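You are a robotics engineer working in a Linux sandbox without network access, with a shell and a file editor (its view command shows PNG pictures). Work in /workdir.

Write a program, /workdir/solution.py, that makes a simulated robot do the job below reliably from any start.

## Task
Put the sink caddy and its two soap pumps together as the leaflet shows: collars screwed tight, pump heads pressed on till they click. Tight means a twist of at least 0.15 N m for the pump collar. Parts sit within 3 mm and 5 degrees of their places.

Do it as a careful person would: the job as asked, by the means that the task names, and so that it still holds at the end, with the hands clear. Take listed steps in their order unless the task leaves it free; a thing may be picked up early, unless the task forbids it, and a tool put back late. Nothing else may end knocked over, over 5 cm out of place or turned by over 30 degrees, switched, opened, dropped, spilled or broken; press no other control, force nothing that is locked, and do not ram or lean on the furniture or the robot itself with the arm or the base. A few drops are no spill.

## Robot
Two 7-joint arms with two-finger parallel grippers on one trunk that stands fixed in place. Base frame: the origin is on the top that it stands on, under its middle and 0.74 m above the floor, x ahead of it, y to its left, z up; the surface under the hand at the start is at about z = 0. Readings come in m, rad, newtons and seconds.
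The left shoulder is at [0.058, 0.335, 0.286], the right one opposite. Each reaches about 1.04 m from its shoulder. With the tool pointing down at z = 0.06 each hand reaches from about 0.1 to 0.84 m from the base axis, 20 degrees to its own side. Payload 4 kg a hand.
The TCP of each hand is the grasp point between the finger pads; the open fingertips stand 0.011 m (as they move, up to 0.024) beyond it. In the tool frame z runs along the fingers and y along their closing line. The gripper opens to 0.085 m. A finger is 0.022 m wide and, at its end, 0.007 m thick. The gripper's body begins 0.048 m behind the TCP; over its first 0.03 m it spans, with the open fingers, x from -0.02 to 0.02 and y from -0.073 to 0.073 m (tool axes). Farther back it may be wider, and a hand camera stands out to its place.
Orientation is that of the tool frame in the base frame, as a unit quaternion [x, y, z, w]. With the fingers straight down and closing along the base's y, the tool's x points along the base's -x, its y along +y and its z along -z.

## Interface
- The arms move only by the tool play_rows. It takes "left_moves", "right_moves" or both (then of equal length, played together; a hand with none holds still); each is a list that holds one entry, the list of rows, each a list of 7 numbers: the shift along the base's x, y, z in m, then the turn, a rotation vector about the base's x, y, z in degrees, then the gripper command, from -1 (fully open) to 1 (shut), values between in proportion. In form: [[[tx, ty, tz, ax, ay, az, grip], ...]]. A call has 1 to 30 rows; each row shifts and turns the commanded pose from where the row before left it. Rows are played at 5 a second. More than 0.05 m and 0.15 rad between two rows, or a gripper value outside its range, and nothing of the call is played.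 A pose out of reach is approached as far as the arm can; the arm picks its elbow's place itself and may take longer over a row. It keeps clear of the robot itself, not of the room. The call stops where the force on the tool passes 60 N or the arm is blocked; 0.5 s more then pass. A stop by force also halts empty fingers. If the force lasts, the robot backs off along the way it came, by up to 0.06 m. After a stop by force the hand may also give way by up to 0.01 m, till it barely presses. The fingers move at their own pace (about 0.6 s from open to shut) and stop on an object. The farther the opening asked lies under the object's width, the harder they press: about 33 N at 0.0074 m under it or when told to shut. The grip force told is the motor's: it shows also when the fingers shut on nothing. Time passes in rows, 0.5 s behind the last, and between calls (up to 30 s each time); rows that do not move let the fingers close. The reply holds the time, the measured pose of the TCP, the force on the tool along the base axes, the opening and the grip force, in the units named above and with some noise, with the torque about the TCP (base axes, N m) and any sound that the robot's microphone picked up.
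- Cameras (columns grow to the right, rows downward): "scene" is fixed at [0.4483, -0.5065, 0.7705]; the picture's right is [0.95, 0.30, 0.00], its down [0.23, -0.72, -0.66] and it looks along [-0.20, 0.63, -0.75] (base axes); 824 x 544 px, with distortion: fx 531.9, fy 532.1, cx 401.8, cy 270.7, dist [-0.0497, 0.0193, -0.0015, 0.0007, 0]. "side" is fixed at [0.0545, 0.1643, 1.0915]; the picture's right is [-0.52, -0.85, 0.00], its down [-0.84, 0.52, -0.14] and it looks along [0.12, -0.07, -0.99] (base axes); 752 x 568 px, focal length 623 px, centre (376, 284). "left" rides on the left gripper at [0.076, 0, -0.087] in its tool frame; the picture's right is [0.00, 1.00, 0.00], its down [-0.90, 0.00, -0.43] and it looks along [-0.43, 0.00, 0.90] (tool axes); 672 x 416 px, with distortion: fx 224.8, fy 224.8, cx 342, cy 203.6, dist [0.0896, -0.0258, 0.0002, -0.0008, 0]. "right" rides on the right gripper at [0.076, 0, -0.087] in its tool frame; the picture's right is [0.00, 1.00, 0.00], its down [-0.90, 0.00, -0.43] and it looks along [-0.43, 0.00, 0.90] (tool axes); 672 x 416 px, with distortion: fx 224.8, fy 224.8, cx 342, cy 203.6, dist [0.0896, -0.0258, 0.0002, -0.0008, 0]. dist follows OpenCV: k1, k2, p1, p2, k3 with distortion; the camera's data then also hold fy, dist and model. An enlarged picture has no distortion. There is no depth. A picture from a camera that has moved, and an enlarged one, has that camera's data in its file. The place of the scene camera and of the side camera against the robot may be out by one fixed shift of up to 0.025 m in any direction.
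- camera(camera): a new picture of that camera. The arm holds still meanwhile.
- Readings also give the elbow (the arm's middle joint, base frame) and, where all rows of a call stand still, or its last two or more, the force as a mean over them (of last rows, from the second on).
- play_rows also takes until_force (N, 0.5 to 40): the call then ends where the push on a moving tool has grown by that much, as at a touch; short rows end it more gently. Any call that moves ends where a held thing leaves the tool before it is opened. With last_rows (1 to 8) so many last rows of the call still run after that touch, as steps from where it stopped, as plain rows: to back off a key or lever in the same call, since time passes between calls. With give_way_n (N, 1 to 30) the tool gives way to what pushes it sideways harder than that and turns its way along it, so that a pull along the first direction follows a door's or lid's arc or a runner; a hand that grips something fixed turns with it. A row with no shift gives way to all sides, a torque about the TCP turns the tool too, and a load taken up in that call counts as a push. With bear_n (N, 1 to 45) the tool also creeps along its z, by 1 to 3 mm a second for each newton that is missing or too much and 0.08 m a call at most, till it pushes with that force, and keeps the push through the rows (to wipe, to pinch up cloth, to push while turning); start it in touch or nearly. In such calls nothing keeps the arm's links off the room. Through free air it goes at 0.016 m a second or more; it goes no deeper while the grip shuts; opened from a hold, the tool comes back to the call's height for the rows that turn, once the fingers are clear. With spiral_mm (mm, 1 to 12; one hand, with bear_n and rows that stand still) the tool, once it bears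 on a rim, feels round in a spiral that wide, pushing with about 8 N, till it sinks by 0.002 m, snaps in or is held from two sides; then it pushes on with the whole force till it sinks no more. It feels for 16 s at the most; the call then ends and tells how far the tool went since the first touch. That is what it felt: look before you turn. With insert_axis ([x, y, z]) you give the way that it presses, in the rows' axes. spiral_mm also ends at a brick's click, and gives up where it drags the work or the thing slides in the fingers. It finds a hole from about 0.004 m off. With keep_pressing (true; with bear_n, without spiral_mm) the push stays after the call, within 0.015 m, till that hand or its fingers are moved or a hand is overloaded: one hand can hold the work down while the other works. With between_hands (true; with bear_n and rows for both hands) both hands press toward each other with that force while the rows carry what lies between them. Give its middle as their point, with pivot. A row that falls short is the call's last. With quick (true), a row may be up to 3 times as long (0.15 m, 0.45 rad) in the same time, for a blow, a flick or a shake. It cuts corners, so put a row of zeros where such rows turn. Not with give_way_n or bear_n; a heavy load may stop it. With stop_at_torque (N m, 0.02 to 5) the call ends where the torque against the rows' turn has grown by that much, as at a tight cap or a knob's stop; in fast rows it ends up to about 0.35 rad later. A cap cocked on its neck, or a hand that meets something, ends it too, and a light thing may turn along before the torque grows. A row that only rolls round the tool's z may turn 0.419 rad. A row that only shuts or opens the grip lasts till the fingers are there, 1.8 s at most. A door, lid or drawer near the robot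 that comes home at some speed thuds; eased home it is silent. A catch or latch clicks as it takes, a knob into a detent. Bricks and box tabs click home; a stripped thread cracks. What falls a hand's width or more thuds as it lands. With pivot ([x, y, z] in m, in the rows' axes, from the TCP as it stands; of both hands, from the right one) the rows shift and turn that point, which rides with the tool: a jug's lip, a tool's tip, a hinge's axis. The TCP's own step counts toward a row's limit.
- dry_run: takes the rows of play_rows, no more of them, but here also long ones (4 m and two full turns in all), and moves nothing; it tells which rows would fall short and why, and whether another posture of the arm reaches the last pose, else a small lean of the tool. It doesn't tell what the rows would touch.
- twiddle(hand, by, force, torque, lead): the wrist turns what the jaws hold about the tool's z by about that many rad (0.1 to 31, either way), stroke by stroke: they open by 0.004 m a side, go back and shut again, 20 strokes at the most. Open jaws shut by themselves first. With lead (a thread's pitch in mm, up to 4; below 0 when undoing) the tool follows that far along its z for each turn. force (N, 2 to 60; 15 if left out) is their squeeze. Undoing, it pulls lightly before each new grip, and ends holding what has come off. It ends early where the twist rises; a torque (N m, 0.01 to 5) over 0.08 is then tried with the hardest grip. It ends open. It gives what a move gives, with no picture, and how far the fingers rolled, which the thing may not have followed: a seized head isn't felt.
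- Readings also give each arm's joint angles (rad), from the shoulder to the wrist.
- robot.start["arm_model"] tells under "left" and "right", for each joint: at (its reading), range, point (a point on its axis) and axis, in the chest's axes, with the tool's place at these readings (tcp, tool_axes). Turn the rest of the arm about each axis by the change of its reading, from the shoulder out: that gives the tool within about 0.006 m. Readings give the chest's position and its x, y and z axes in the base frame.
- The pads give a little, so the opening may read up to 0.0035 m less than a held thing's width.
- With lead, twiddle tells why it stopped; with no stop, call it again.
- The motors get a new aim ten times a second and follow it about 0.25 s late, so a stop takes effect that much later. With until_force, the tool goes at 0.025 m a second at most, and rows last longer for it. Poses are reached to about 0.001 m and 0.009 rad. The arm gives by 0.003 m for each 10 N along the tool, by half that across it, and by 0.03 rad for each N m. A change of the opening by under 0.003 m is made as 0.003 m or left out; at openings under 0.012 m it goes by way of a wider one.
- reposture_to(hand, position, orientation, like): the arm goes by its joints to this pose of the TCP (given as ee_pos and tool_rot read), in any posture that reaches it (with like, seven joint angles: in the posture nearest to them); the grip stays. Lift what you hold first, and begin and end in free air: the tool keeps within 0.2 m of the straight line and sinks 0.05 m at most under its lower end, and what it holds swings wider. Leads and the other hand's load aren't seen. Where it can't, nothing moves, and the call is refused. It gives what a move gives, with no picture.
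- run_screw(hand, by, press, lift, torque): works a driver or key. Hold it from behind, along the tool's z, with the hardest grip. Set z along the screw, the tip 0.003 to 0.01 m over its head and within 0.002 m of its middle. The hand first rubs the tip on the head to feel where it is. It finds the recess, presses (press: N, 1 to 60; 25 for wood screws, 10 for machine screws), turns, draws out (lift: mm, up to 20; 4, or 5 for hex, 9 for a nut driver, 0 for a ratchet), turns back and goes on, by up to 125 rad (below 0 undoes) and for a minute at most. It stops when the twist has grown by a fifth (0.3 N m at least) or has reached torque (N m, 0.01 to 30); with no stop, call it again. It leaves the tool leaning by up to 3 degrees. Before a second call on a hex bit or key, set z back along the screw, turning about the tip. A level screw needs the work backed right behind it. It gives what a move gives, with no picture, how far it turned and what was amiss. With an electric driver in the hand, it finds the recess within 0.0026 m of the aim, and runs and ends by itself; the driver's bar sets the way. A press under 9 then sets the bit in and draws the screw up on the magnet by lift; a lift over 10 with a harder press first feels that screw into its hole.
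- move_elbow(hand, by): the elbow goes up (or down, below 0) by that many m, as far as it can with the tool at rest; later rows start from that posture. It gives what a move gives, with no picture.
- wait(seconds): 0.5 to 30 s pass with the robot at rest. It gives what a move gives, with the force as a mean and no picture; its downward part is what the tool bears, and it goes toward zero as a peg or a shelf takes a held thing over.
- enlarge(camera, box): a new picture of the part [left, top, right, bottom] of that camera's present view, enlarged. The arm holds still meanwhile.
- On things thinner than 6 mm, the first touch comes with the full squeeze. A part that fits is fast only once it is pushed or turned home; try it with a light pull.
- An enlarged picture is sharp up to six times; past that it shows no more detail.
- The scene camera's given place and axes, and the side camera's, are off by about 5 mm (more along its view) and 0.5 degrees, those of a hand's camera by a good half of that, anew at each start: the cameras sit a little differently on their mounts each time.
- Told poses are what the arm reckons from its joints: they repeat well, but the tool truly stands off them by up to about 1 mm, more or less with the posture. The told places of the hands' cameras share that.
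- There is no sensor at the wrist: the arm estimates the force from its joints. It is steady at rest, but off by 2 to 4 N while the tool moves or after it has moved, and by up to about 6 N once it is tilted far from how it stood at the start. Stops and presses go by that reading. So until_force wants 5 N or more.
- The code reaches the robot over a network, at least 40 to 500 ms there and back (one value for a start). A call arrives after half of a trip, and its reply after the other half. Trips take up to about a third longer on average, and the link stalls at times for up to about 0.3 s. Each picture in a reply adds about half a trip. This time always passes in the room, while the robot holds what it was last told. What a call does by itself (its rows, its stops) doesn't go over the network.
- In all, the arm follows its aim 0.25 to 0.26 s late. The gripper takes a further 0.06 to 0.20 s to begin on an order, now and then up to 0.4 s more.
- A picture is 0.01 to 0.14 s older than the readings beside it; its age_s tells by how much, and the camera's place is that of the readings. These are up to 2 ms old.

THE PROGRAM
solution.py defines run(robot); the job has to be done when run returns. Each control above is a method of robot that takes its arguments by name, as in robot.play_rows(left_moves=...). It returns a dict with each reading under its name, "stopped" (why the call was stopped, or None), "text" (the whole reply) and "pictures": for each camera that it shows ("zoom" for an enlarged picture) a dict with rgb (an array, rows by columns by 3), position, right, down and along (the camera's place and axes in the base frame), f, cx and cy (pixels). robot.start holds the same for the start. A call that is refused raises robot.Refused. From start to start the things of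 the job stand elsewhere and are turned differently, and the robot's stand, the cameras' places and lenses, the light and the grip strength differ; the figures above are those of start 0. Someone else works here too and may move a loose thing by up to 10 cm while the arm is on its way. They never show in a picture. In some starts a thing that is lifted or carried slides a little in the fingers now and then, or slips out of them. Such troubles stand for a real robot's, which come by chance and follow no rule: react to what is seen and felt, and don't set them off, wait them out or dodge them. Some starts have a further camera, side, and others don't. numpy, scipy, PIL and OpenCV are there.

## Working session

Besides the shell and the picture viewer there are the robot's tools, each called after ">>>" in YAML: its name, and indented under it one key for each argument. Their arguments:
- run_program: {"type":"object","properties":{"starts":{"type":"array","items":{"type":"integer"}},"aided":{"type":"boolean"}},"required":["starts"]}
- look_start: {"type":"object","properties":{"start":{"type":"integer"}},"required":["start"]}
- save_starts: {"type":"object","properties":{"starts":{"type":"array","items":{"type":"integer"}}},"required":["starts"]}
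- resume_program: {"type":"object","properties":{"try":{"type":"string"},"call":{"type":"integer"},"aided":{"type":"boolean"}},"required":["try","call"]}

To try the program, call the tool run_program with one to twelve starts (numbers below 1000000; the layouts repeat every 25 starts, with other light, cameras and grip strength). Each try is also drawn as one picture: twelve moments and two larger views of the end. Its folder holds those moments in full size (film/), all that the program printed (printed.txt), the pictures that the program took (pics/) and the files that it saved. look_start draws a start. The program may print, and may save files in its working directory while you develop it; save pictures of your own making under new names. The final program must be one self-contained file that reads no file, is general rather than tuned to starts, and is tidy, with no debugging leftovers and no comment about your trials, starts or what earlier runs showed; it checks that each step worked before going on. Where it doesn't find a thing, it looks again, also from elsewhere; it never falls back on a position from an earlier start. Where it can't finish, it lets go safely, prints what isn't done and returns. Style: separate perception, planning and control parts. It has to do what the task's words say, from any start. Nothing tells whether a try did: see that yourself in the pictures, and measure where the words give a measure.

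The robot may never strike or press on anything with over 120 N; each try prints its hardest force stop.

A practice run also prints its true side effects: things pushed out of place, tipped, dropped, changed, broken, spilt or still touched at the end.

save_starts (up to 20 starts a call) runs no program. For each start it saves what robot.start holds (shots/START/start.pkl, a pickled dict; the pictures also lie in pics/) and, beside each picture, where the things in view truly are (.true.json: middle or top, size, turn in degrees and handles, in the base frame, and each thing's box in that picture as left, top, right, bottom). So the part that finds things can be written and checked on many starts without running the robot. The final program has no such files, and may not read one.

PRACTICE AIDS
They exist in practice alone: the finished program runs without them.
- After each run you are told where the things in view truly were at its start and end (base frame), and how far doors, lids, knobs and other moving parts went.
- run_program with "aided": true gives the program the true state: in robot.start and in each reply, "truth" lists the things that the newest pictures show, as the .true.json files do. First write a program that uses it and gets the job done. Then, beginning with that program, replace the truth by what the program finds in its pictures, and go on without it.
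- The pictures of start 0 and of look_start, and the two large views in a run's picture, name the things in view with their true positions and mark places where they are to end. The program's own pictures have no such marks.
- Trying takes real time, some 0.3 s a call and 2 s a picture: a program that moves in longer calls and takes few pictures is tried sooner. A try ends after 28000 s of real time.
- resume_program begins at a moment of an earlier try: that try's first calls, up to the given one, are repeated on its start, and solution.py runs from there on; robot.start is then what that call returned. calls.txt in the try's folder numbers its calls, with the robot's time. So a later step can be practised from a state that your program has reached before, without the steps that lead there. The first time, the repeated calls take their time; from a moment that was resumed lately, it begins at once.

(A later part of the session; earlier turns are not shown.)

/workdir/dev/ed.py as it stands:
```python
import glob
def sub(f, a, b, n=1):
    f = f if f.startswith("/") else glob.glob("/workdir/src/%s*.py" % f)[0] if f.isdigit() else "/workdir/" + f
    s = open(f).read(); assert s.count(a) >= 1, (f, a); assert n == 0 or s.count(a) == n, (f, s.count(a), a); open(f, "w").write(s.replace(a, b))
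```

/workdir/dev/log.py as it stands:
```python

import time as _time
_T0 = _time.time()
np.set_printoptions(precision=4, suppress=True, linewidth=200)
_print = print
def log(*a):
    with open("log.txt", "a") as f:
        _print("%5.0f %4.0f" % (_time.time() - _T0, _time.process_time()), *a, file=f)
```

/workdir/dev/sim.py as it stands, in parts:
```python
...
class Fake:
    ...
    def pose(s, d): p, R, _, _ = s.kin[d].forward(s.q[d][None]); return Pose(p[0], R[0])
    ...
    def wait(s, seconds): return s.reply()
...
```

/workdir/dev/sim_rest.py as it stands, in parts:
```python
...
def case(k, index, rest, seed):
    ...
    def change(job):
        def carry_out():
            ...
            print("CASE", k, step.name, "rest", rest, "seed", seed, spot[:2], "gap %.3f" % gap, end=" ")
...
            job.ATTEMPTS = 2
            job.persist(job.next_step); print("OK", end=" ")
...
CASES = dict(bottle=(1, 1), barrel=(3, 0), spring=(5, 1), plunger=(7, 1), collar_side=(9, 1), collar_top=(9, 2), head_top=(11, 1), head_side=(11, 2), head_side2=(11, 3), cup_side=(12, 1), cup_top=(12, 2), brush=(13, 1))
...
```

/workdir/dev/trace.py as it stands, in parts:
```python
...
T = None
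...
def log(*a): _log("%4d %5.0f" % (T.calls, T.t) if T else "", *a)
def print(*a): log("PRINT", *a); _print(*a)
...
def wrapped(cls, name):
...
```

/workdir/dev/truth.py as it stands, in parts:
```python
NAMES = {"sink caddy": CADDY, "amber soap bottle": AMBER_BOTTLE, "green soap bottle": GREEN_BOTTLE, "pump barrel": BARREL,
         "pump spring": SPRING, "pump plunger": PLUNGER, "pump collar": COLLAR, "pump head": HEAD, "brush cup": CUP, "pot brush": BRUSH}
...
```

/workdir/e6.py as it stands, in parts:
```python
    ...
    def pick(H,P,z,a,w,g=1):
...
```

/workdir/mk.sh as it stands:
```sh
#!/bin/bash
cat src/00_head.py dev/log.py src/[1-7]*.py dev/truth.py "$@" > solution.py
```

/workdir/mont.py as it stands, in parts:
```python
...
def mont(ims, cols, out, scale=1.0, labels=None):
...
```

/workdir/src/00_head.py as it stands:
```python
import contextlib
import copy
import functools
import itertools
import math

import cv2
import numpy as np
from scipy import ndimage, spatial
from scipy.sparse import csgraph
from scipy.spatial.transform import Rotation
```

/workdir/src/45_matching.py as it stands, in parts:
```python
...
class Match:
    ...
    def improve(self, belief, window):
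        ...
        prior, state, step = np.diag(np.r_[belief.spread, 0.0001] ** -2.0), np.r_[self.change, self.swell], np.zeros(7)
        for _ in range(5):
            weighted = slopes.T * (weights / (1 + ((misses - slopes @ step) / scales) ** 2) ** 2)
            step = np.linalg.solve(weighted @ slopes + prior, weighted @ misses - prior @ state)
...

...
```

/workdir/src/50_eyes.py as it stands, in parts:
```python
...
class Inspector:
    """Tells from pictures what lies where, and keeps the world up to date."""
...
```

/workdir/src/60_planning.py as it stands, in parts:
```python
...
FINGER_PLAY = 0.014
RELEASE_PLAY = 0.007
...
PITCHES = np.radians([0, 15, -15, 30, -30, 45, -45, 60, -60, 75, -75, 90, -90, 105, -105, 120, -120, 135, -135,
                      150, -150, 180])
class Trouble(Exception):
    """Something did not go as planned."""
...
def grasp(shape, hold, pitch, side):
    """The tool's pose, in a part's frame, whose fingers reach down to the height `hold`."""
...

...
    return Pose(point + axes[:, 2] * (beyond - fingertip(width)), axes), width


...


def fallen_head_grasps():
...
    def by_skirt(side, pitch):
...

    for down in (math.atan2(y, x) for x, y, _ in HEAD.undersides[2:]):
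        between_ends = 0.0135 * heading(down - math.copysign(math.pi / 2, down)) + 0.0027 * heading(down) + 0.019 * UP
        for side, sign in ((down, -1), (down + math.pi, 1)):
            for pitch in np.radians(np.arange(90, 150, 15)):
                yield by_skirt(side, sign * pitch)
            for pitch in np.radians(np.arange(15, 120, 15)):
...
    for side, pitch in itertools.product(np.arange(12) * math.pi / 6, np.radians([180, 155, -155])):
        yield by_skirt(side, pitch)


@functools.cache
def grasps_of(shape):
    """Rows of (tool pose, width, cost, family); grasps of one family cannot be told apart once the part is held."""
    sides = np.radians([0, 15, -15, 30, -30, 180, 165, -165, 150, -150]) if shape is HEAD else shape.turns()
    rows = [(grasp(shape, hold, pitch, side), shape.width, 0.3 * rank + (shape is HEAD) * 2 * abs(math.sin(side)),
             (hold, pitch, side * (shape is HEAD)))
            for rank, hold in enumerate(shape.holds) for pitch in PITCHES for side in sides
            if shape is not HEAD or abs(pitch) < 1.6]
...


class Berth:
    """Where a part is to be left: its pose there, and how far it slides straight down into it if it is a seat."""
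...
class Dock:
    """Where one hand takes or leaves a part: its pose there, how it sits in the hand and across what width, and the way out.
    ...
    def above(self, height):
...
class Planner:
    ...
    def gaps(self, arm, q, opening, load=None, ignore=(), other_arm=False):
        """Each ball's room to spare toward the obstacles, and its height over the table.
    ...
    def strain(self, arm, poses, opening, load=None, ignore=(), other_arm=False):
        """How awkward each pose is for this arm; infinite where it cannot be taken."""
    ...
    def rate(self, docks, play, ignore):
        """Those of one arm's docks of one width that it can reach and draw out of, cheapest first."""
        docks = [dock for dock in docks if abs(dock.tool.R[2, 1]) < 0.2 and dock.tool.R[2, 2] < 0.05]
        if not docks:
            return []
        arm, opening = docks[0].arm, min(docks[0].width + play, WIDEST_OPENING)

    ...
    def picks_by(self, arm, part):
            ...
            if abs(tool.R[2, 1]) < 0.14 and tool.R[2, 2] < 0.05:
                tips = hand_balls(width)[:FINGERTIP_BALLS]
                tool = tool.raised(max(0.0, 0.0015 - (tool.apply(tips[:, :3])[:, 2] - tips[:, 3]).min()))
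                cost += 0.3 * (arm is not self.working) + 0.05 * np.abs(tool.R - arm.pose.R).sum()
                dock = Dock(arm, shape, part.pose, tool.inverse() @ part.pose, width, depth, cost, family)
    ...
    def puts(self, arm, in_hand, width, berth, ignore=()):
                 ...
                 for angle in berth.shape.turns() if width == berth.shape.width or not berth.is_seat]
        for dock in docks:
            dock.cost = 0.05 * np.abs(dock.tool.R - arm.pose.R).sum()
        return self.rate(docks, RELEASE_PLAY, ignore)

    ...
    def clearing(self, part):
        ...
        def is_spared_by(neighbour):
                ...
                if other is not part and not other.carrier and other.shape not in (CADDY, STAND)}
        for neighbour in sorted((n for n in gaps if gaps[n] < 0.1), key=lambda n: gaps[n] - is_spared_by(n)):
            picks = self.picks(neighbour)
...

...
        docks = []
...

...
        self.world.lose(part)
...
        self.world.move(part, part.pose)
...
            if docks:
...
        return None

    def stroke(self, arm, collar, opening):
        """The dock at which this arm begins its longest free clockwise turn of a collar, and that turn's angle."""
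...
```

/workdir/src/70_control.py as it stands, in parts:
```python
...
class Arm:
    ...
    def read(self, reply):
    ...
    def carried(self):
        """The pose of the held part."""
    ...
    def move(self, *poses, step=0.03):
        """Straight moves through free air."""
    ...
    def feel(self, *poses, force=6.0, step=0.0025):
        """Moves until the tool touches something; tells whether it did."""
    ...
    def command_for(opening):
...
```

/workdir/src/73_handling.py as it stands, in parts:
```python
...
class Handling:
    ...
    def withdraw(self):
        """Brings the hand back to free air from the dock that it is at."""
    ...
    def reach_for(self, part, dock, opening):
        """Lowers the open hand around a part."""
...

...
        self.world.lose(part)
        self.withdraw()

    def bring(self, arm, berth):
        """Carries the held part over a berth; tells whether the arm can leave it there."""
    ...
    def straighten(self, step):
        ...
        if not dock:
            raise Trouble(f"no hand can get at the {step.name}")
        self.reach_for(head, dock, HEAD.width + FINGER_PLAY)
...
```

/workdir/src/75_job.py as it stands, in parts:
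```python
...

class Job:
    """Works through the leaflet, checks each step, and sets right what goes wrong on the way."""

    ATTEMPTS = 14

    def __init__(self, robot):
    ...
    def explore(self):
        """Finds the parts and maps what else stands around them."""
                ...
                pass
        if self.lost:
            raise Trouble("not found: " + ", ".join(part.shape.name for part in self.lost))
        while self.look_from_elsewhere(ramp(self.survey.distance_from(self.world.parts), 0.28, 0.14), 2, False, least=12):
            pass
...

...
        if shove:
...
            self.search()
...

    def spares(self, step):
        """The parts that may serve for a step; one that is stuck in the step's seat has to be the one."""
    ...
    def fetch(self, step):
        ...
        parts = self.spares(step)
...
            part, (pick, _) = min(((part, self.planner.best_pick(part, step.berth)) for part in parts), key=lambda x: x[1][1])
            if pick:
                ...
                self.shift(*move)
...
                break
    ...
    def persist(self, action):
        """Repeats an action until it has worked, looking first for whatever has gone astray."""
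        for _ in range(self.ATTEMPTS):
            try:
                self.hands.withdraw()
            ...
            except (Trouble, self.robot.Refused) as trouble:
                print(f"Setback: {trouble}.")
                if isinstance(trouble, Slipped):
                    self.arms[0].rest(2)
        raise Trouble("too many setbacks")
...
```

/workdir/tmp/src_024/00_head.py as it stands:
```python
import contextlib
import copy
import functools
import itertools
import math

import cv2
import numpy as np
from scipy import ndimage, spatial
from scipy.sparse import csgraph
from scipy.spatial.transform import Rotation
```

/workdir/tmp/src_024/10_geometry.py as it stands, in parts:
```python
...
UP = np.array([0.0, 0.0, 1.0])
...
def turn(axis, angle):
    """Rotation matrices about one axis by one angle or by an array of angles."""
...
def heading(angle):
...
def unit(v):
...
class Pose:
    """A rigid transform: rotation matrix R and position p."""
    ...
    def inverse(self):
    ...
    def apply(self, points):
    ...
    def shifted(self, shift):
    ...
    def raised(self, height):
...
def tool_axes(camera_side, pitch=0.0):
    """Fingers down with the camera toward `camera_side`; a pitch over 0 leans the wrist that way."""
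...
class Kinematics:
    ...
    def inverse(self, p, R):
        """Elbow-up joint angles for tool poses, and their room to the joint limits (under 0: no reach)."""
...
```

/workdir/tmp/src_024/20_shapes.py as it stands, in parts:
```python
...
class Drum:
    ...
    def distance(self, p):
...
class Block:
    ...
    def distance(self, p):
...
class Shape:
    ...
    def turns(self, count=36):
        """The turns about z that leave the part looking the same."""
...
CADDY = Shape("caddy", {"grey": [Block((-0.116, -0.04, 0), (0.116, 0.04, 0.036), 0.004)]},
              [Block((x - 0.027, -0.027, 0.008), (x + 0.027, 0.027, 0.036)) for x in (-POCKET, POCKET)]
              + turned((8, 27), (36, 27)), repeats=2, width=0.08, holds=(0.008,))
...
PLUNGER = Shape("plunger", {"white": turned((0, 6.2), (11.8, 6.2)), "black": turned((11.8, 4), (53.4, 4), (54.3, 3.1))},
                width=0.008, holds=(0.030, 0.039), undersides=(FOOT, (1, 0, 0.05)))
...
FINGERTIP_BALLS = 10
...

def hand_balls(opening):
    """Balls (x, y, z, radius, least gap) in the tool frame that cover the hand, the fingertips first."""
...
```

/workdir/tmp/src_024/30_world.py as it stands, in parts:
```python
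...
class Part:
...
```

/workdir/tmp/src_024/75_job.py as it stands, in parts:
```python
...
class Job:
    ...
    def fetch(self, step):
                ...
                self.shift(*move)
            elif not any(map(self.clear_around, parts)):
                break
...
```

```bash
cd /workdir/dev; python3 - <<'E'
from ed import sub
s = open("/workdir/src/60_planning.py").read()
a = s.index("def fallen_head_grasps():"); b = s.index("class Berth:")
s = s[:a] + '''def pinch(point, beyond, width, axes):
    """The tool's pose, and the width, for fingers that close on a point of a part and reach `beyond` it."""
    return Pose(point + axes[:, 2] * (beyond - fingertip(width)), axes), width


def endwise_grasps(shape):
    """Pinches of a lying part by its top and its foot, for where there is no room on both sides of it."""
    for along, sign in itertools.product(map(heading, np.arange(24) * math.pi / 12), (1, -1)):
        yield pinch(shape.middle, 0.006, shape.height, np.c_[np.cross(sign * UP, along), sign * UP, along])


def fallen_head_grasps():
    """A fallen head cannot be stood up in its usual grasp: it is rolled from its top onto a flank by its skirt,
    and from there onto its foot while it is pinched between its spout's tip and its back."""
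    def by_skirt(side, pitch):
        return pinch(UP * (0.001 + 0.007 * math.cos(pitch) ** 2), 0.004, 0.022, tool_axes(side, pitch))

    for down in (math.atan2(y, x) for x, y, _ in HEAD.undersides[2:]):
        between_ends = 0.0135 * heading(down - math.copysign(math.pi / 2, down)) + 0.0027 * heading(down) + 0.019 * UP
        for side, sign in ((down, -1), (down + math.pi, 1)):
            for pitch in np.radians(np.arange(90, 150, 15)):
                yield by_skirt(side, sign * pitch)
            for pitch in np.radians(np.arange(15, 120, 15)):
                yield pinch(between_ends, 0.008, 0.053, tool_axes(side, sign * pitch))
    for side, pitch in itertools.product(np.arange(12) * math.pi / 6, np.radians([180, 155, -155])):
        yield by_skirt(side, pitch)


@functools.cache
def grasps_of(shape):
    """Rows of (tool pose, width, cost, family); grasps of one family cannot be told apart once the part is held."""
    sides = np.radians([0, 15, -15, 30, -30, 180, 165, -165, 150, -150]) if shape is HEAD else shape.turns()
    rows = [(grasp(shape, hold, pitch, side), shape.width, 0.3 * rank + (shape is HEAD) * 2 * abs(math.sin(side)),
             (hold, pitch, side * (shape is HEAD)))
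            for rank, hold in enumerate(shape.holds) for pitch in PITCHES for side in sides
            if shape is not HEAD or abs(pitch) < 1.6]
    others = [*(endwise_grasps(shape) if shape in (PLUNGER, COLLAR, HEAD, CUP) else ()),
              *(fallen_head_grasps() if shape is HEAD else ())]
    return rows + [(tool, width, 2.0, family) for family, (tool, width) in enumerate(others)]


''' + s[b:]
b = s.index("    def stroke(self")
s = s[:b] + '''    def pushing_docks(self, arm, part, way):
        """The docks at which an arm's shut fingers stand right behind a part and can push it along this way."""
        back = np.arange(0, 0.1, 0.002)[:, None] * -unit(way)
        rear = (part.middle + back[part.distance(part.middle + back) < 0.004][-1]) * [1, 1, 0]
        docks = []
        for gap, side, pitch in itertools.product((0.008, 0.013), np.arange(12) * math.pi / 6, PITCHES[:5]):
            tool, _ = pinch(rear - gap * unit(way) + UP * (0.003 + 0.008 * abs(math.sin(pitch))), 0, 0, tool_axes(side, pitch))
            docks.append(Dock(arm, part.shape, part.pose, tool.inverse() @ part.pose, PUSHING_OPENING, 0.01))
        docks = self.rate(docks, 0.0, ())
        for share in np.linspace(0.2, 1, 5):
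            for height in (0, 0.04, 0.12) if share == 1 else (0,):
                poses = [dock.above(height).shifted(way * share) for dock in docks]
                costs = self.strain(arm, poses, PUSHING_OPENING, ignore=(part,)) if docks else ()
                docks = [dock for dock, cost in zip(docks, costs) if np.isfinite(cost)]
        return docks

    def shove(self, part):
        """A dock and a way for pushing a part that no hand can take to where one can; or None."""
        inland, options = grown(self.world.room.hull, -8), []
        gap = min(self.world.distance(part.corners, (part,)).min(), 0.003) - 0.002
        self.world.lose(part)
        for length, bearing in itertools.product((0.05, 0.09, 0.15), np.arange(16) * math.pi / 8):
            way = length * heading(bearing)
            swept = part.corners + np.linspace(0, 1, 12)[:, None, None] * way
            if self.world.room.at(inland, part.middle + way) and self.world.distance(swept).min() > gap:
                picks = self.picks(Part(part.shape, part.pose.shifted(way)))
                options += [(pick.cost + 20 * length, way) for pick in picks[:1]]
        self.world.move(part, part.pose)
        for _, way in sorted(options, key=lambda option: option[0]):
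            docks = [dock for arm in self.arms for dock in self.pushing_docks(arm, part, way)]
            if docks:
                return min(docks, key=lambda dock: dock.cost), way
        return None

''' + s[b:]
open("/workdir/src/60_planning.py", "w").write(s)
sub("60", "RELEASE_PLAY = 0.007\n", "RELEASE_PLAY = 0.007\nPUSHING_OPENING = 0.002\n")
sub("73", '''    def bring(self, arm, berth):''', '''    def push(self, part, dock, way):
        """Pushes a part along the table with shut fingers. It may roll, so it has to be looked for afterwards."""
        self.reach_for(part, dock, PUSHING_OPENING)
        dock.arm.feel(dock.tool.shifted(way), force=8, step=0.005)
        part.pose, dock.tool = part.pose.shifted(dock.arm.pose.p - dock.tool.p), dock.arm.pose
        self.world.lose(part)
        self.withdraw()

    def bring(self, arm, berth):''')
sub("75", '''    def spares(self, step):''', '''    def push_clear(self, part):
        """Pushes a part on the table to where the hands have room; tells whether there was a way to."""
        shove = None if part.carrier else self.planner.shove(part)
        if shove:
            self.hands.push(part, *shove)
            self.search()
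        return bool(shove)

    def spares(self, step):''')
sub("75", '''        for _ in range(5):
            part, (pick, _)''', '''        for _ in range(8):
            part, (pick, _)''')
sub("75", '''            elif not any(map(self.clear_around, parts)):''', '''            elif not any(remedy(part) for remedy in (self.clear_around, self.push_clear) for part in parts):''')
sub("60", '''        for neighbour in sorted((n for n in gaps if gaps[n] < 0.1), key=lambda n: gaps[n] - is_spared_by(n)):''', '''        for neighbour in sorted((n for n in gaps if gaps[n] < 0.1), key=lambda n: gaps[n] - is_spared_by(n)):''')
sub("dev/sim_rest.py", '''job.search = lambda: (_ for _ in ()).throw(Trouble("lost"))''', '''def search():
                if job.inspector.phantoms: raise Trouble("lost")
                print("PUSHED", end=" "); job.world.move(part, part.pose)
            job.search = search''')
E
cat > fmt.sh <<'E'
cat "$@" | sed -e "s/{'rows.*//" -e "s/for the [a-z]* bottle//g" -e "s/seed [0-9]*//" -e "s/([0-9.]*)//g" | grep -v -E "^ *$|lost|FAILED" | paste -sd' ' | sed -e "s/CASE/\n/g" -e "s/  */ /g" | sed -e "s/ done [0-9]* t [0-9]* cpu / c/" -e "s/Setback: no hand can get at the/NOHAND/" | cut -c1-170
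E
export OMP_NUM_THREADS=1; ( (timeout 280 python3 sim_rest.py plunger 0 1 3 4 6 7 9; timeout 100 python3 sim_rest.py spring 8;  timeout 150 python3 sim_rest.py head_side 3 7) > ../tmp/a.txt 2>&1 & (timeout 150 python3 sim_rest.py barrel 1 6 7; timeout 100 python3 sim_rest.py bottle 4; timeout 150 python3 sim_rest.py collar_side 0 3 5; timeout 60 python3 sim_rest.py brush 4; timeout 100 python3 sim_rest.py head_top 0) > ../tmp/b.txt 2>&1; wait); bash fmt.sh ../tmp/a.txt ../tmp/b.txt
```

```text
 0 plunger rest 1 [ 0.21 -0.013] gap 0.024 OK 0 c11 plun:l-15 +plun:l6 plun:l-33 +plun:l60 
 1 plunger rest 1 [ 0.179 -0.42 ] gap 0.002 NOHAND plunger . 1 c10 
 3 plunger rest 1 [ 0.073 -0.007] gap 0.010 NOHAND plunger . 3 c10 coll:r0 +coll:r0 head:l0 +head:l0 
 4 plunger rest 1 [0.121 0.003] gap 0.015 OK 4 c11 plun:r-30 +plun:r10 plun:r-18 +plun:r75 
 6 plunger rest 1 [ 0.195 -0.608] gap 0.014 OK 6 c7 plun:r-15 +plun:r-15 plun:r-48 +plun:r45 
 7 plunger rest 1 [ 0.105 -0.554] gap 0.026 NOHAND plunger . 7 c8 cadd:r-45 +cadd:r-45 head:r-30 +head:r-30 
 9 plunger rest 1 [ 0.09 -0.4 ] gap 0.007 NOHAND plunger . 9 c7 
 8 spring rest 1 [ 0.177 -0.152] gap 0.013 PUSHED OK 8 c11 coll:l0 +coll:l0 spri:l-15 spri:r-45 +spri:r45 
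 3 head rest 2 [0.2 0.018] gap 0.018 PUSHED OK 3 c17 head:l-30 head:r7 +head:r7 head:l38 +head:l-45 head:r0 +head:r0 
 7 head rest 2 [ 0.039 -0.438] gap 0.043 PUSHED OK 7 c12 cadd:r-45 +cadd:r-45 head:r-30 head:r-38 +head:r45 head:r0 +head:r0 
 1 barrel rest 0 [ 0.183 -0.431] gap 0.002 NOHAND barrel . 1 c8 
 6 barrel rest 0 [ 0.346 -0.61 ] gap 0.001 NOHAND barrel . 6 c5 
 7 barrel rest 0 [ 0.23 -0.593] gap 0.003 PUSHED OK 7 c9 cadd:r-45 +cadd:r-45 head:r0 +head:r0 barr:r15 barr:r-39 +barr:r45 
 4 green bottle rest 1 [ 0.201 -0.188] gap 0.006 PUSHED OK 4 c12 gree:l15 gree:l-0 +gree:l0 gree:l45 +gree:l-45 
 0 collar rest 1 [0.295 0.139] gap 0.002 PUSHED OK 0 c11 coll:l30 coll:r-15 +coll:r-18 coll:r-15 +coll:r75 coll:r0 
 3 collar rest 1 [0.098 0.126] gap 0.014 OK 3 c9 coll:r-15 +coll:r-5 coll:r15 +coll:r-75 coll:r0 
 5 collar rest 1 [ 0.047 -0.133] gap 0.010 OK 5 c8 coll:l15 +coll:l-5 coll:r-30 +coll:r60 coll:r0 
 4 brush rest 1 [0.375 0.599] gap 0.003 NOHAND brush. 4 c10 
 0 head rest 1 [0.433 0.113] gap 0.009 NOHAND head . 0 c9 
```

```bash
cd /workdir/dev; cat > sim_map.py <<'E'
from sim_rest import *
from mont import mont
ims = []; PL = [None]
def give_up(self, part):
    P = PL[0]; w = P.world; c = part.middle; n = 400; s = 0.001
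    g = np.stack(np.meshgrid(np.arange(n), np.arange(n), indexing="ij"), -1); pts = np.dstack([c[0] + (n / 2 - g[..., 0]) * s, c[1] + (n / 2 - g[..., 1]) * s, np.zeros((n, n))])
    im = np.zeros((n, n, 3), np.uint8); im[w.room.at(w.room.hull, pts)] = 50; im[w.room.at(grown(w.room.hull, -8), pts)] = 70
    for z in (0.005, 0.03, 0.06, 0.1, 0.15, 0.25):
        q = pts + UP * z
        im[w.part_distance(q, (part,)) < 0] = (0, 100 + z * 600, 0); im[w.robot_distance(q) < 0] = (100 + z * 600, 60, 60); im[w.room.distance(q) < 0] = (0, 100 + z * 600, 100 + z * 600)
    im[np.min([part.distance(pts + UP * z) for z in (.005, .012, .02)], 0) < 0] = (0, 0, 255); ims.append(im)
    inland = grown(w.room.hull, -8); gap = min(w.distance(part.corners, (part,)).min(), 0.003) - 0.002; w.lose(part); out = []
    for length, k in itertools.product((0.05, 0.09, 0.15), range(16)):
        way = length * heading(k * math.pi / 8); swept = part.corners + np.linspace(0, 1, 12)[:, None, None] * way
        if w.room.at(inland, part.middle + way) and w.distance(swept).min() > gap: out.append("%.0f/%d:%d" % (100 * length, k, len(P.picks(Part(part.shape, part.pose.shifted(way))))))
    print(" ".join(out)); raise KeyboardInterrupt
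Inspector.give_up = give_up
oj = Job.__init__
def ji(self, r): oj(self, r); PL[0] = self.planner
Job.__init__ = ji
for a in sys.argv[2:]:
    name, k = a.split(":")
    try: case(int(k), *CASES[name], 100 * int(k))
    except KeyboardInterrupt: pass
mont(ims, 4, sys.argv[1], 0.9, sys.argv[2:])
E
export OMP_NUM_THREADS=1; python3 sim_map.py ../tmp/m1.png plunger:1 plunger:3 plunger:7 plunger:9 barrel:1 barrel:6 brush:4 head_top:0 | cut -c1-330
```

```text
CASE 1 plunger for the green bottle rest 1 seed 100 [ 0.179 -0.42 ] gap 0.002 5/4:22 5/5:7 5/6:6 5/7:0 5/8:2 5/9:4 5/10:4 5/11:2 5/12:0 9/4:0 9/5:0 9/6:0 9/7:0 9/8:2 9/9:6 9/10:6 9/11:0 15/4:12 15/8:4 15/9:10 15/10:10 15/11:4
CASE 3 plunger for the green bottle rest 1 seed 300 [ 0.073 -0.007] gap 0.010 5/12:0 5/13:0 5/14:0 9/12:10 9/13:28 9/14:20 15/13:28 15/14:50
CASE 7 plunger for the green bottle rest 1 seed 700 [ 0.105 -0.554] gap 0.026 5/0:6 5/1:0 5/4:2 5/5:4 5/6:4 5/7:5 5/8:2 5/9:0 5/15:0 9/0:0 9/4:4 9/5:1 9/6:4 9/7:8 9/8:0 15/4:1 15/5:1 15/6:4 15/7:8
CASE 9 plunger for the green bottle rest 1 seed 900 [ 0.09 -0.4 ] gap 0.007 5/9:2 5/10:4 5/11:4 9/9:6 9/10:10 9/11:12 15/2:29 15/10:13 15/11:14
CASE 1 barrel for the green bottle rest 0 seed 100 [ 0.183 -0.431] gap 0.002 5/6:0 5/7:0 5/8:0
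CASE 6 barrel for the green bottle rest 0 seed 600 [ 0.346 -0.61 ] gap 0.001 5/0:0 5/14:0 5/15:0 9/0:0 9/15:6 15/0:0 15/15:12
CASE 4 brush rest 1 seed 400 [0.375 0.599] gap 0.003 5/12:15 5/13:19 5/14:18 9/12:18 9/13:20 9/14:22 15/12:24 15/13:23 15/14:16
CASE 0 head for the green bottle rest 1 seed 0 [0.433 0.113] gap 0.009 5/0:2 5/1:10 5/2:22 5/3:31 5/4:23 5/5:15 5/13:20 5/14:28 5/15:14 9/3:37 9/4:57 9/5:38 9/13:51 9/14:22 15/4:15 15/13:89
```

View /workdir/tmp/m1.png

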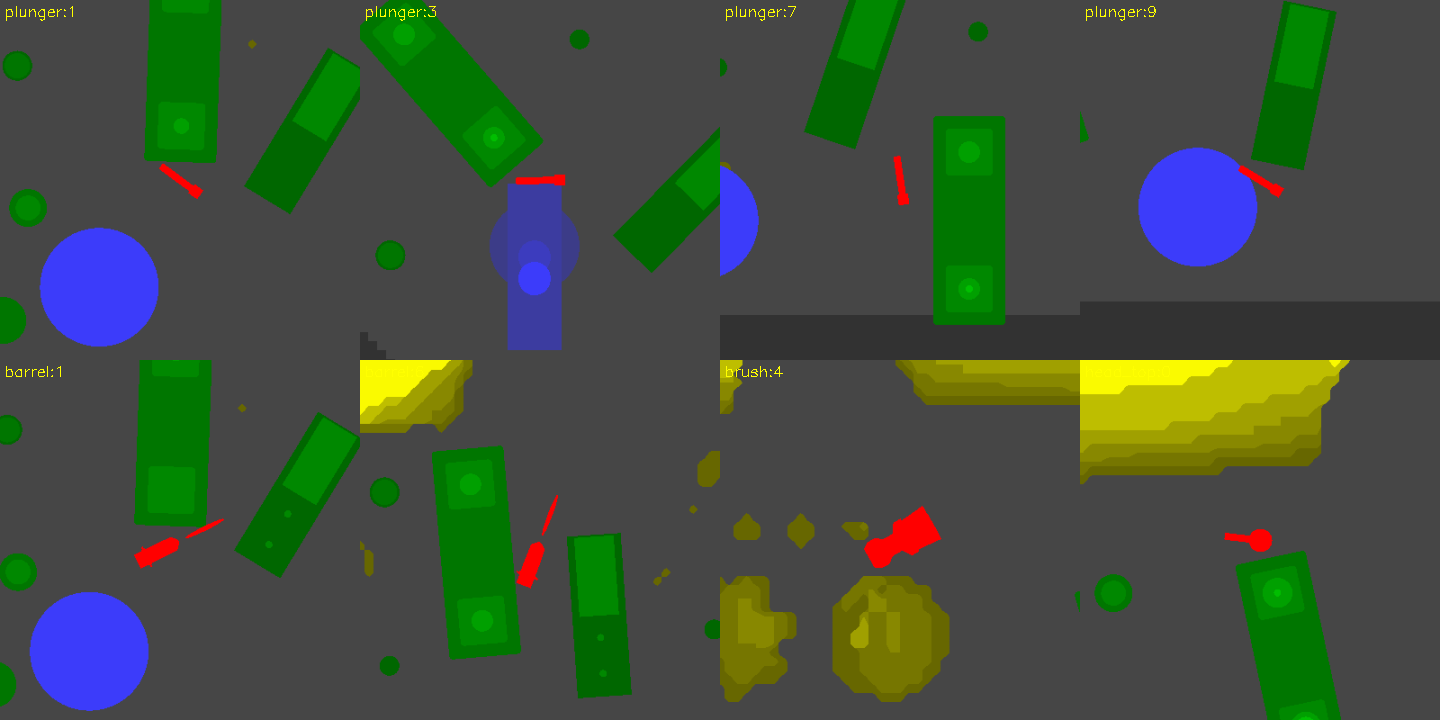

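```bash
cd /workdir/dev; python3 - <<'E'
from ed import sub
sub("60", '''        docks = []
        for gap, side, pitch in itertools.product((0.008, 0.013), np.arange(12) * math.pi / 6, PITCHES[:5]):
            tool, _ = pinch(rear - gap * unit(way) + UP * (0.003 + 0.008 * abs(math.sin(pitch))), 0, 0, tool_axes(side, pitch))
            docks.append(Dock(arm, part.shape, part.pose, tool.inverse() @ part.pose, PUSHING_OPENING, 0.01))
''', '''        leans = [np.eye(3), *(turn(heading(k * math.pi / 4), lean) for k in range(8) for lean in (0.3, 0.55, 0.8))]
        docks = []
        for gap, lean, side in itertools.product((0.008, 0.014), leans, np.arange(12) * math.pi / 6):
            tool = over_table(pinch(rear - gap * unit(way), 0, 0, lean @ tool_axes(side))[0], PUSHING_OPENING, 0.0025)
            docks.append(Dock(arm, part.shape, part.pose, tool.inverse() @ part.pose, PUSHING_OPENING, 0.01))
''')
sub("60", '''def endwise_grasps(shape):''', '''def over_table(tool, width, height):
    """The tool's pose, raised if need be till the fingertips are so high over the table."""
    tips = hand_balls(width)[:FINGERTIP_BALLS]
    return tool.raised(max(0.0, height - (tool.apply(tips[:, :3])[:, 2] - tips[:, 3]).min()))


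def endwise_grasps(shape):''')
sub("60", '''                tips = hand_balls(width)[:FINGERTIP_BALLS]
                tool = tool.raised(max(0.0, 0.0015 - (tool.apply(tips[:, :3])[:, 2] - tips[:, 3]).min()))
''', '''                tool = over_table(tool, width, 0.0015)
''')
sub("60", '''        docks = [dock for dock in docks if abs(dock.tool.R[2, 1]) < 0.2 and dock.tool.R[2, 2] < 0.05]
        if not docks:''', '''        if not docks:''')
sub("60", '''        for dock in docks:
            dock.cost = 0.05 * np.abs(dock.tool.R - arm.pose.R).sum()
''', '''        docks = [dock for dock in docks if abs(dock.tool.R[2, 1]) < 0.2 and dock.tool.R[2, 2] < 0.05]
        for dock in docks:
            dock.cost = 0.05 * np.abs(dock.tool.R - arm.pose.R).sum()
''')
sub("20", "def hand_balls(opening):", "@functools.lru_cache(maxsize=32)\ndef hand_balls(opening):")
E
export OMP_NUM_THREADS=1; ( (timeout 400 python3 sim_rest.py plunger 1 3 7 9) > ../tmp/a.txt 2>&1 & (timeout 150 python3 sim_rest.py barrel 1 6; timeout 100 python3 sim_rest.py brush 4; timeout 100 python3 sim_rest.py head_top 0) > ../tmp/b.txt 2>&1; wait); bash fmt.sh ../tmp/a.txt ../tmp/b.txt
```

```text
 1 plunger rest 1 [ 0.179 -0.42 ] gap 0.002 NOHAND plunger . 1 c12 
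 3 plunger rest 1 [ 0.073 -0.007] gap 0.010 NOHAND plunger . 3 c11 coll:r0 +coll:r0 head:l0 +head:l0 
 7 plunger rest 1 [ 0.105 -0.554] gap 0.026 PUSHED OK 7 c13 cadd:r-45 +cadd:r-45 head:r-30 +head:r-30 plun:r-17 plun:r-15 +plun:r25 plun:r-48 +plun:r45 
 9 plunger rest 1 [ 0.09 -0.4 ] gap 0.007 NOHAND plunger . 9 c9 
 1 barrel rest 0 [ 0.183 -0.431] gap 0.002 NOHAND barrel . 1 c9 
 6 barrel rest 0 [ 0.346 -0.61 ] gap 0.001 NOHAND barrel . 6 c6 
 4 brush rest 1 [0.375 0.599] gap 0.003 NOHAND brush. 4 c11 
 0 head rest 1 [0.433 0.113] gap 0.009 PUSHED OK 0 c20 head:r-32 head:r0 +head:r0 head:l60 +head:l-37 head:l-23 +head:l60 head:l0 +head:l0
```

```bash
cd /workdir/dev; python3 - <<'E'
from ed import sub
sub("75", '''class Job:
    """Works through the leaflet, checks each step, and sets right what goes wrong on the way."""

    ATTEMPTS = 14
''', '''class Stuck(Trouble):
    """All means of finding or taking a part have been tried once."""


class Job:
    """Works through the leaflet, checks each step, and sets right what goes wrong on the way."""

    PATIENCE = 15
''')
sub("75", '''        if self.lost:
            raise Trouble("not found again: "''', '''        if self.lost:
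            self.inspector.phantoms.clear()
            raise Stuck("not found again: "''')
sub("75", '''raise Trouble(f"no hand can get at the {step.name}")''', '''raise Stuck(f"no hand can get at the {step.name}")''')
sub("75", '''        for _ in range(self.ATTEMPTS):
            try:''', '''        patience = self.PATIENCE
        while patience > 0:
            try:''')
sub("75", '''                print(f"Setback: {trouble}.")
''', '''                print(f"Setback: {trouble}.")
                patience -= 5 if isinstance(trouble, Stuck) else 1
''')
sub("dev/sim_rest.py", "job.ATTEMPTS = 2", "job.PATIENCE = 2")
E
cat > drop.py <<'E'

# ---- dev: let parts fall at random moments, to practise the recoveries
DROP = dict(rng=None, plan=set(), count=None, step=None, n=0)
@wrapped(Handling, "grip")
def _(old, self, part):
    old(self, part); step = DROP["step"]; rng = DROP["rng"]; DROP["count"] = None
    if step in DROP["plan"] and part.shape is step.shape and not step.part:
        DROP["count"] = int(rng.integers(2, 7) if rng.random() < 0.45 else rng.integers(6, 24))
@wrapped(Arm, "play")
def _(old, self, rows, **k):
    moving = np.abs(np.array(rows)[:, :6]).max() > 1e-6
    if DROP["count"] is None or not self.held or k or not moving: return old(self, rows, **k)
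    if DROP["count"] > len(rows): DROP["count"] -= len(rows); return old(self, rows, **k)
    n = DROP["count"] - 1; DROP["count"] = None; DROP["plan"].discard(DROP["step"]); shape = self.held.shape
    wide = self.command_for(self.opening + 0.012); spin = DROP["rng"].normal(size=3) * 2
    old(self, rows[:n] + [[*r[:3], *np.clip(np.add(r[3:6], spin), -4.5, 4.5), wide] for r in rows[n:n + 2]] + [[0] * 6 + [wide]] * 3)
    log("DROP", shape.name, self.carried.p); T.wait(seconds=2)
    seen = {}
    for cam in ("scene", self.side):
        T.camera(camera=cam); seen.update({t["name"]: t for t in T.truth if NAMES.get(t["name"]) is shape})
    for t in seen.values(): log("   TRUTH", t["name"], np.array(t["centre"]), t.get("tilt"))
    return old(self, [[0] * 6 + [1]])
@wrapped(Job, "perform")
def _(old, self, step):
    DROP["step"] = step; return old(self, step)
def carry_out(self):
    self.PATIENCE = 5; rng = DROP["rng"] = np.random.default_rng(int(self.robot.start["pictures"]["scene"]["rgb"].sum()) + SEED)
    DROP["plan"] = {self.steps[i] for i in rng.choice(14, DROPS, replace=False, p=np.array(WEIGHTS) / sum(WEIGHTS))}
    self.explore()
    while not all(s.done for s in self.steps):
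        try: self.persist(self.next_step)
        except Trouble as e:
            step = next(s for s in self.steps if not s.done); log("FAILED", step.name); _print("FAILED", step.name); DROP["count"] = None
            for action in (self.hands.withdraw, self.put_aside, self.hands.withdraw):
                with contextlib.suppress(Trouble): action()
            if self.holder: raise
            root = (step.below + [step])[1]
            for s in self.steps:
                if not s.done and root in s.below + [s]: s.done, s.part = True, None
            for p in self.lost:
                if p.shape in (CADDY, STAND): raise
                self.world.parts.remove(p)
        except Exception: log(traceback.format_exc()); _print("CRASH, see log"); raise
Job.carry_out = carry_out
SEED, DROPS, WEIGHTS = 0, 6, [0.6, 0.6, 1, 1, 1, 1, 1, 1, 1, 1, 1.3, 1.3, 1.2, 1.5]
E
cd ..; ./mk.sh dev/trace.py dev/drop.py; python3 -c "import solution"; cd dev; export OMP_NUM_THREADS=1; (python3 sim.py 0 3 > ../tmp/a.txt 2>&1 & python3 sim.py 7 11 > ../tmp/b.txt 2>&1; wait); grep -E "done|Error|FAILED|Setback" ../tmp/a.txt ../tmp/b.txt
```

```text
../tmp/a.txt:0 done 14 t 724 cpu 28 {'rows': 0, 'repost': 17} parked 2
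../tmp/a.txt:3 done 14 t 812 cpu 29 {'rows': 0, 'repost': 33} parked 2
../tmp/b.txt:7 done 14 t 715 cpu 22 {'rows': 0, 'repost': 22} parked 2
../tmp/b.txt:11 done 14 t 717 cpu 29 {'rows': 0, 'repost': 14} parked 2
```

```bash
cd /workdir && ls && cat mk.sh && cat dev/drop.py && wc -l src/*.py && python3 -c "import solution; print('ok')"
```

```text
camlib.py
dev
devlib.py
devlib2.py
e1.py
e2.py
e3.py
e4.py
e5.py
e6.py
e7.py
kin.py
lay.py
lg.sh
mk.sh
mont.py
pics
runs
shots
solution.py
src
start0
tmp
#!/bin/bash
cat src/00_head.py dev/log.py src/[1-7]*.py dev/truth.py "$@" > solution.py

# ---- dev: let parts fall at random moments, to practise the recoveries
DROP = dict(rng=None, plan=set(), count=None, step=None, n=0)
@wrapped(Handling, "grip")
def _(old, self, part):
    old(self, part); step = DROP["step"]; rng = DROP["rng"]; DROP["count"] = None
    if step in DROP["plan"] and part.shape is step.shape and not step.part:
        DROP["count"] = int(rng.integers(2, 7) if rng.random() < 0.45 else rng.integers(6, 24))
@wrapped(Arm, "play")
def _(old, self, rows, **k):
    moving = np.abs(np.array(rows)[:, :6]).max() > 1e-6
    if DROP["count"] is None or not self.held or k or not moving: return old(self, rows, **k)
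    if DROP["count"] > len(rows): DROP["count"] -= len(rows); return old(self, rows, **k)
    n = DROP["count"] - 1; DROP["count"] = None; DROP["plan"].discard(DROP["step"]); shape = self.held.shape
    wide = self.command_for(self.opening + 0.012); spin = DROP["rng"].normal(size=3) * 2
    old(self, rows[:n] + [[*r[:3], *np.clip(np.add(r[3:6], spin), -4.5, 4.5), wide] for r in rows[n:n + 2]] + [[0] * 6 + [wide]] * 3)
    log("DROP", shape.name, self.carried.p); T.wait(seconds=2)
    seen = {}
    for cam in ("scene", self.side):
        T.camera(camera=cam); seen.update({t["name"]: t for t in T.truth if NAMES.get(t["name"]) is shape})
    for t in seen.values(): log("   TRUTH", t["name"], np.array(t["centre"]), t.get("tilt"))
    return old(self, [[0] * 6 + [1]])
@wrapped(Job, "perform")
def _(old, self, step):
    DROP["step"] = step; return old(self, step)
def carry_out(self):
    self.PATIENCE = 5; rng = DROP["rng"] = np.random.default_rng(int(self.robot.start["pictures"]["scene"]["rgb"].sum()) + SEED)
    DROP["plan"] = {self.steps[i] for i in rng.choice(14, DROPS, replace=False, p=np.array(WEIGHTS) / sum(WEIGHTS))}
    self.explore()
    while not all(s.done for s in self.steps):
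        try: self.persist(self.next_step)
        except Trouble as e:
            step = next(s for s in self.steps if not s.done); log("FAILED", step.name); _print("FAILED", step.name); DROP["count"] = None
            for action in (self.hands.withdraw, self.put_aside, self.hands.withdraw):
                with contextlib.suppress(Trouble): action()
            if self.holder: raise
            root = (step.below + [step])[1]
            for s in self.steps:
                if not s.done and root in s.below + [s]: s.done, s.part = True, None
            for p in self.lost:
                if p.shape in (CADDY, STAND): raise
                self.world.parts.remove(p)
        except Exception: log(traceback.format_exc()); _print("CRASH, see log"); raise
Job.carry_out = carry_out
SEED, DROPS, WEIGHTS = 0, 6, [0.6, 0.6, 1, 1, 1, 1, 1, 1, 1, 1, 1.3, 1.3, 1.2, 1.5]
    13 src/00_head.py
   157 src/10_geometry.py
   260 src/20_shapes.py
   103 src/30_world.py
   230 src/40_pictures.py
   231 src/45_matching.py
    71 src/47_search.py
   195 src/50_eyes.py
   455 src/60_planning.py
   169 src/62_leaflet.py
    63 src/65_views.py
   156 src/70_control.py
   286 src/73_handling.py
   250 src/75_job.py
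  2639 total
ok
```

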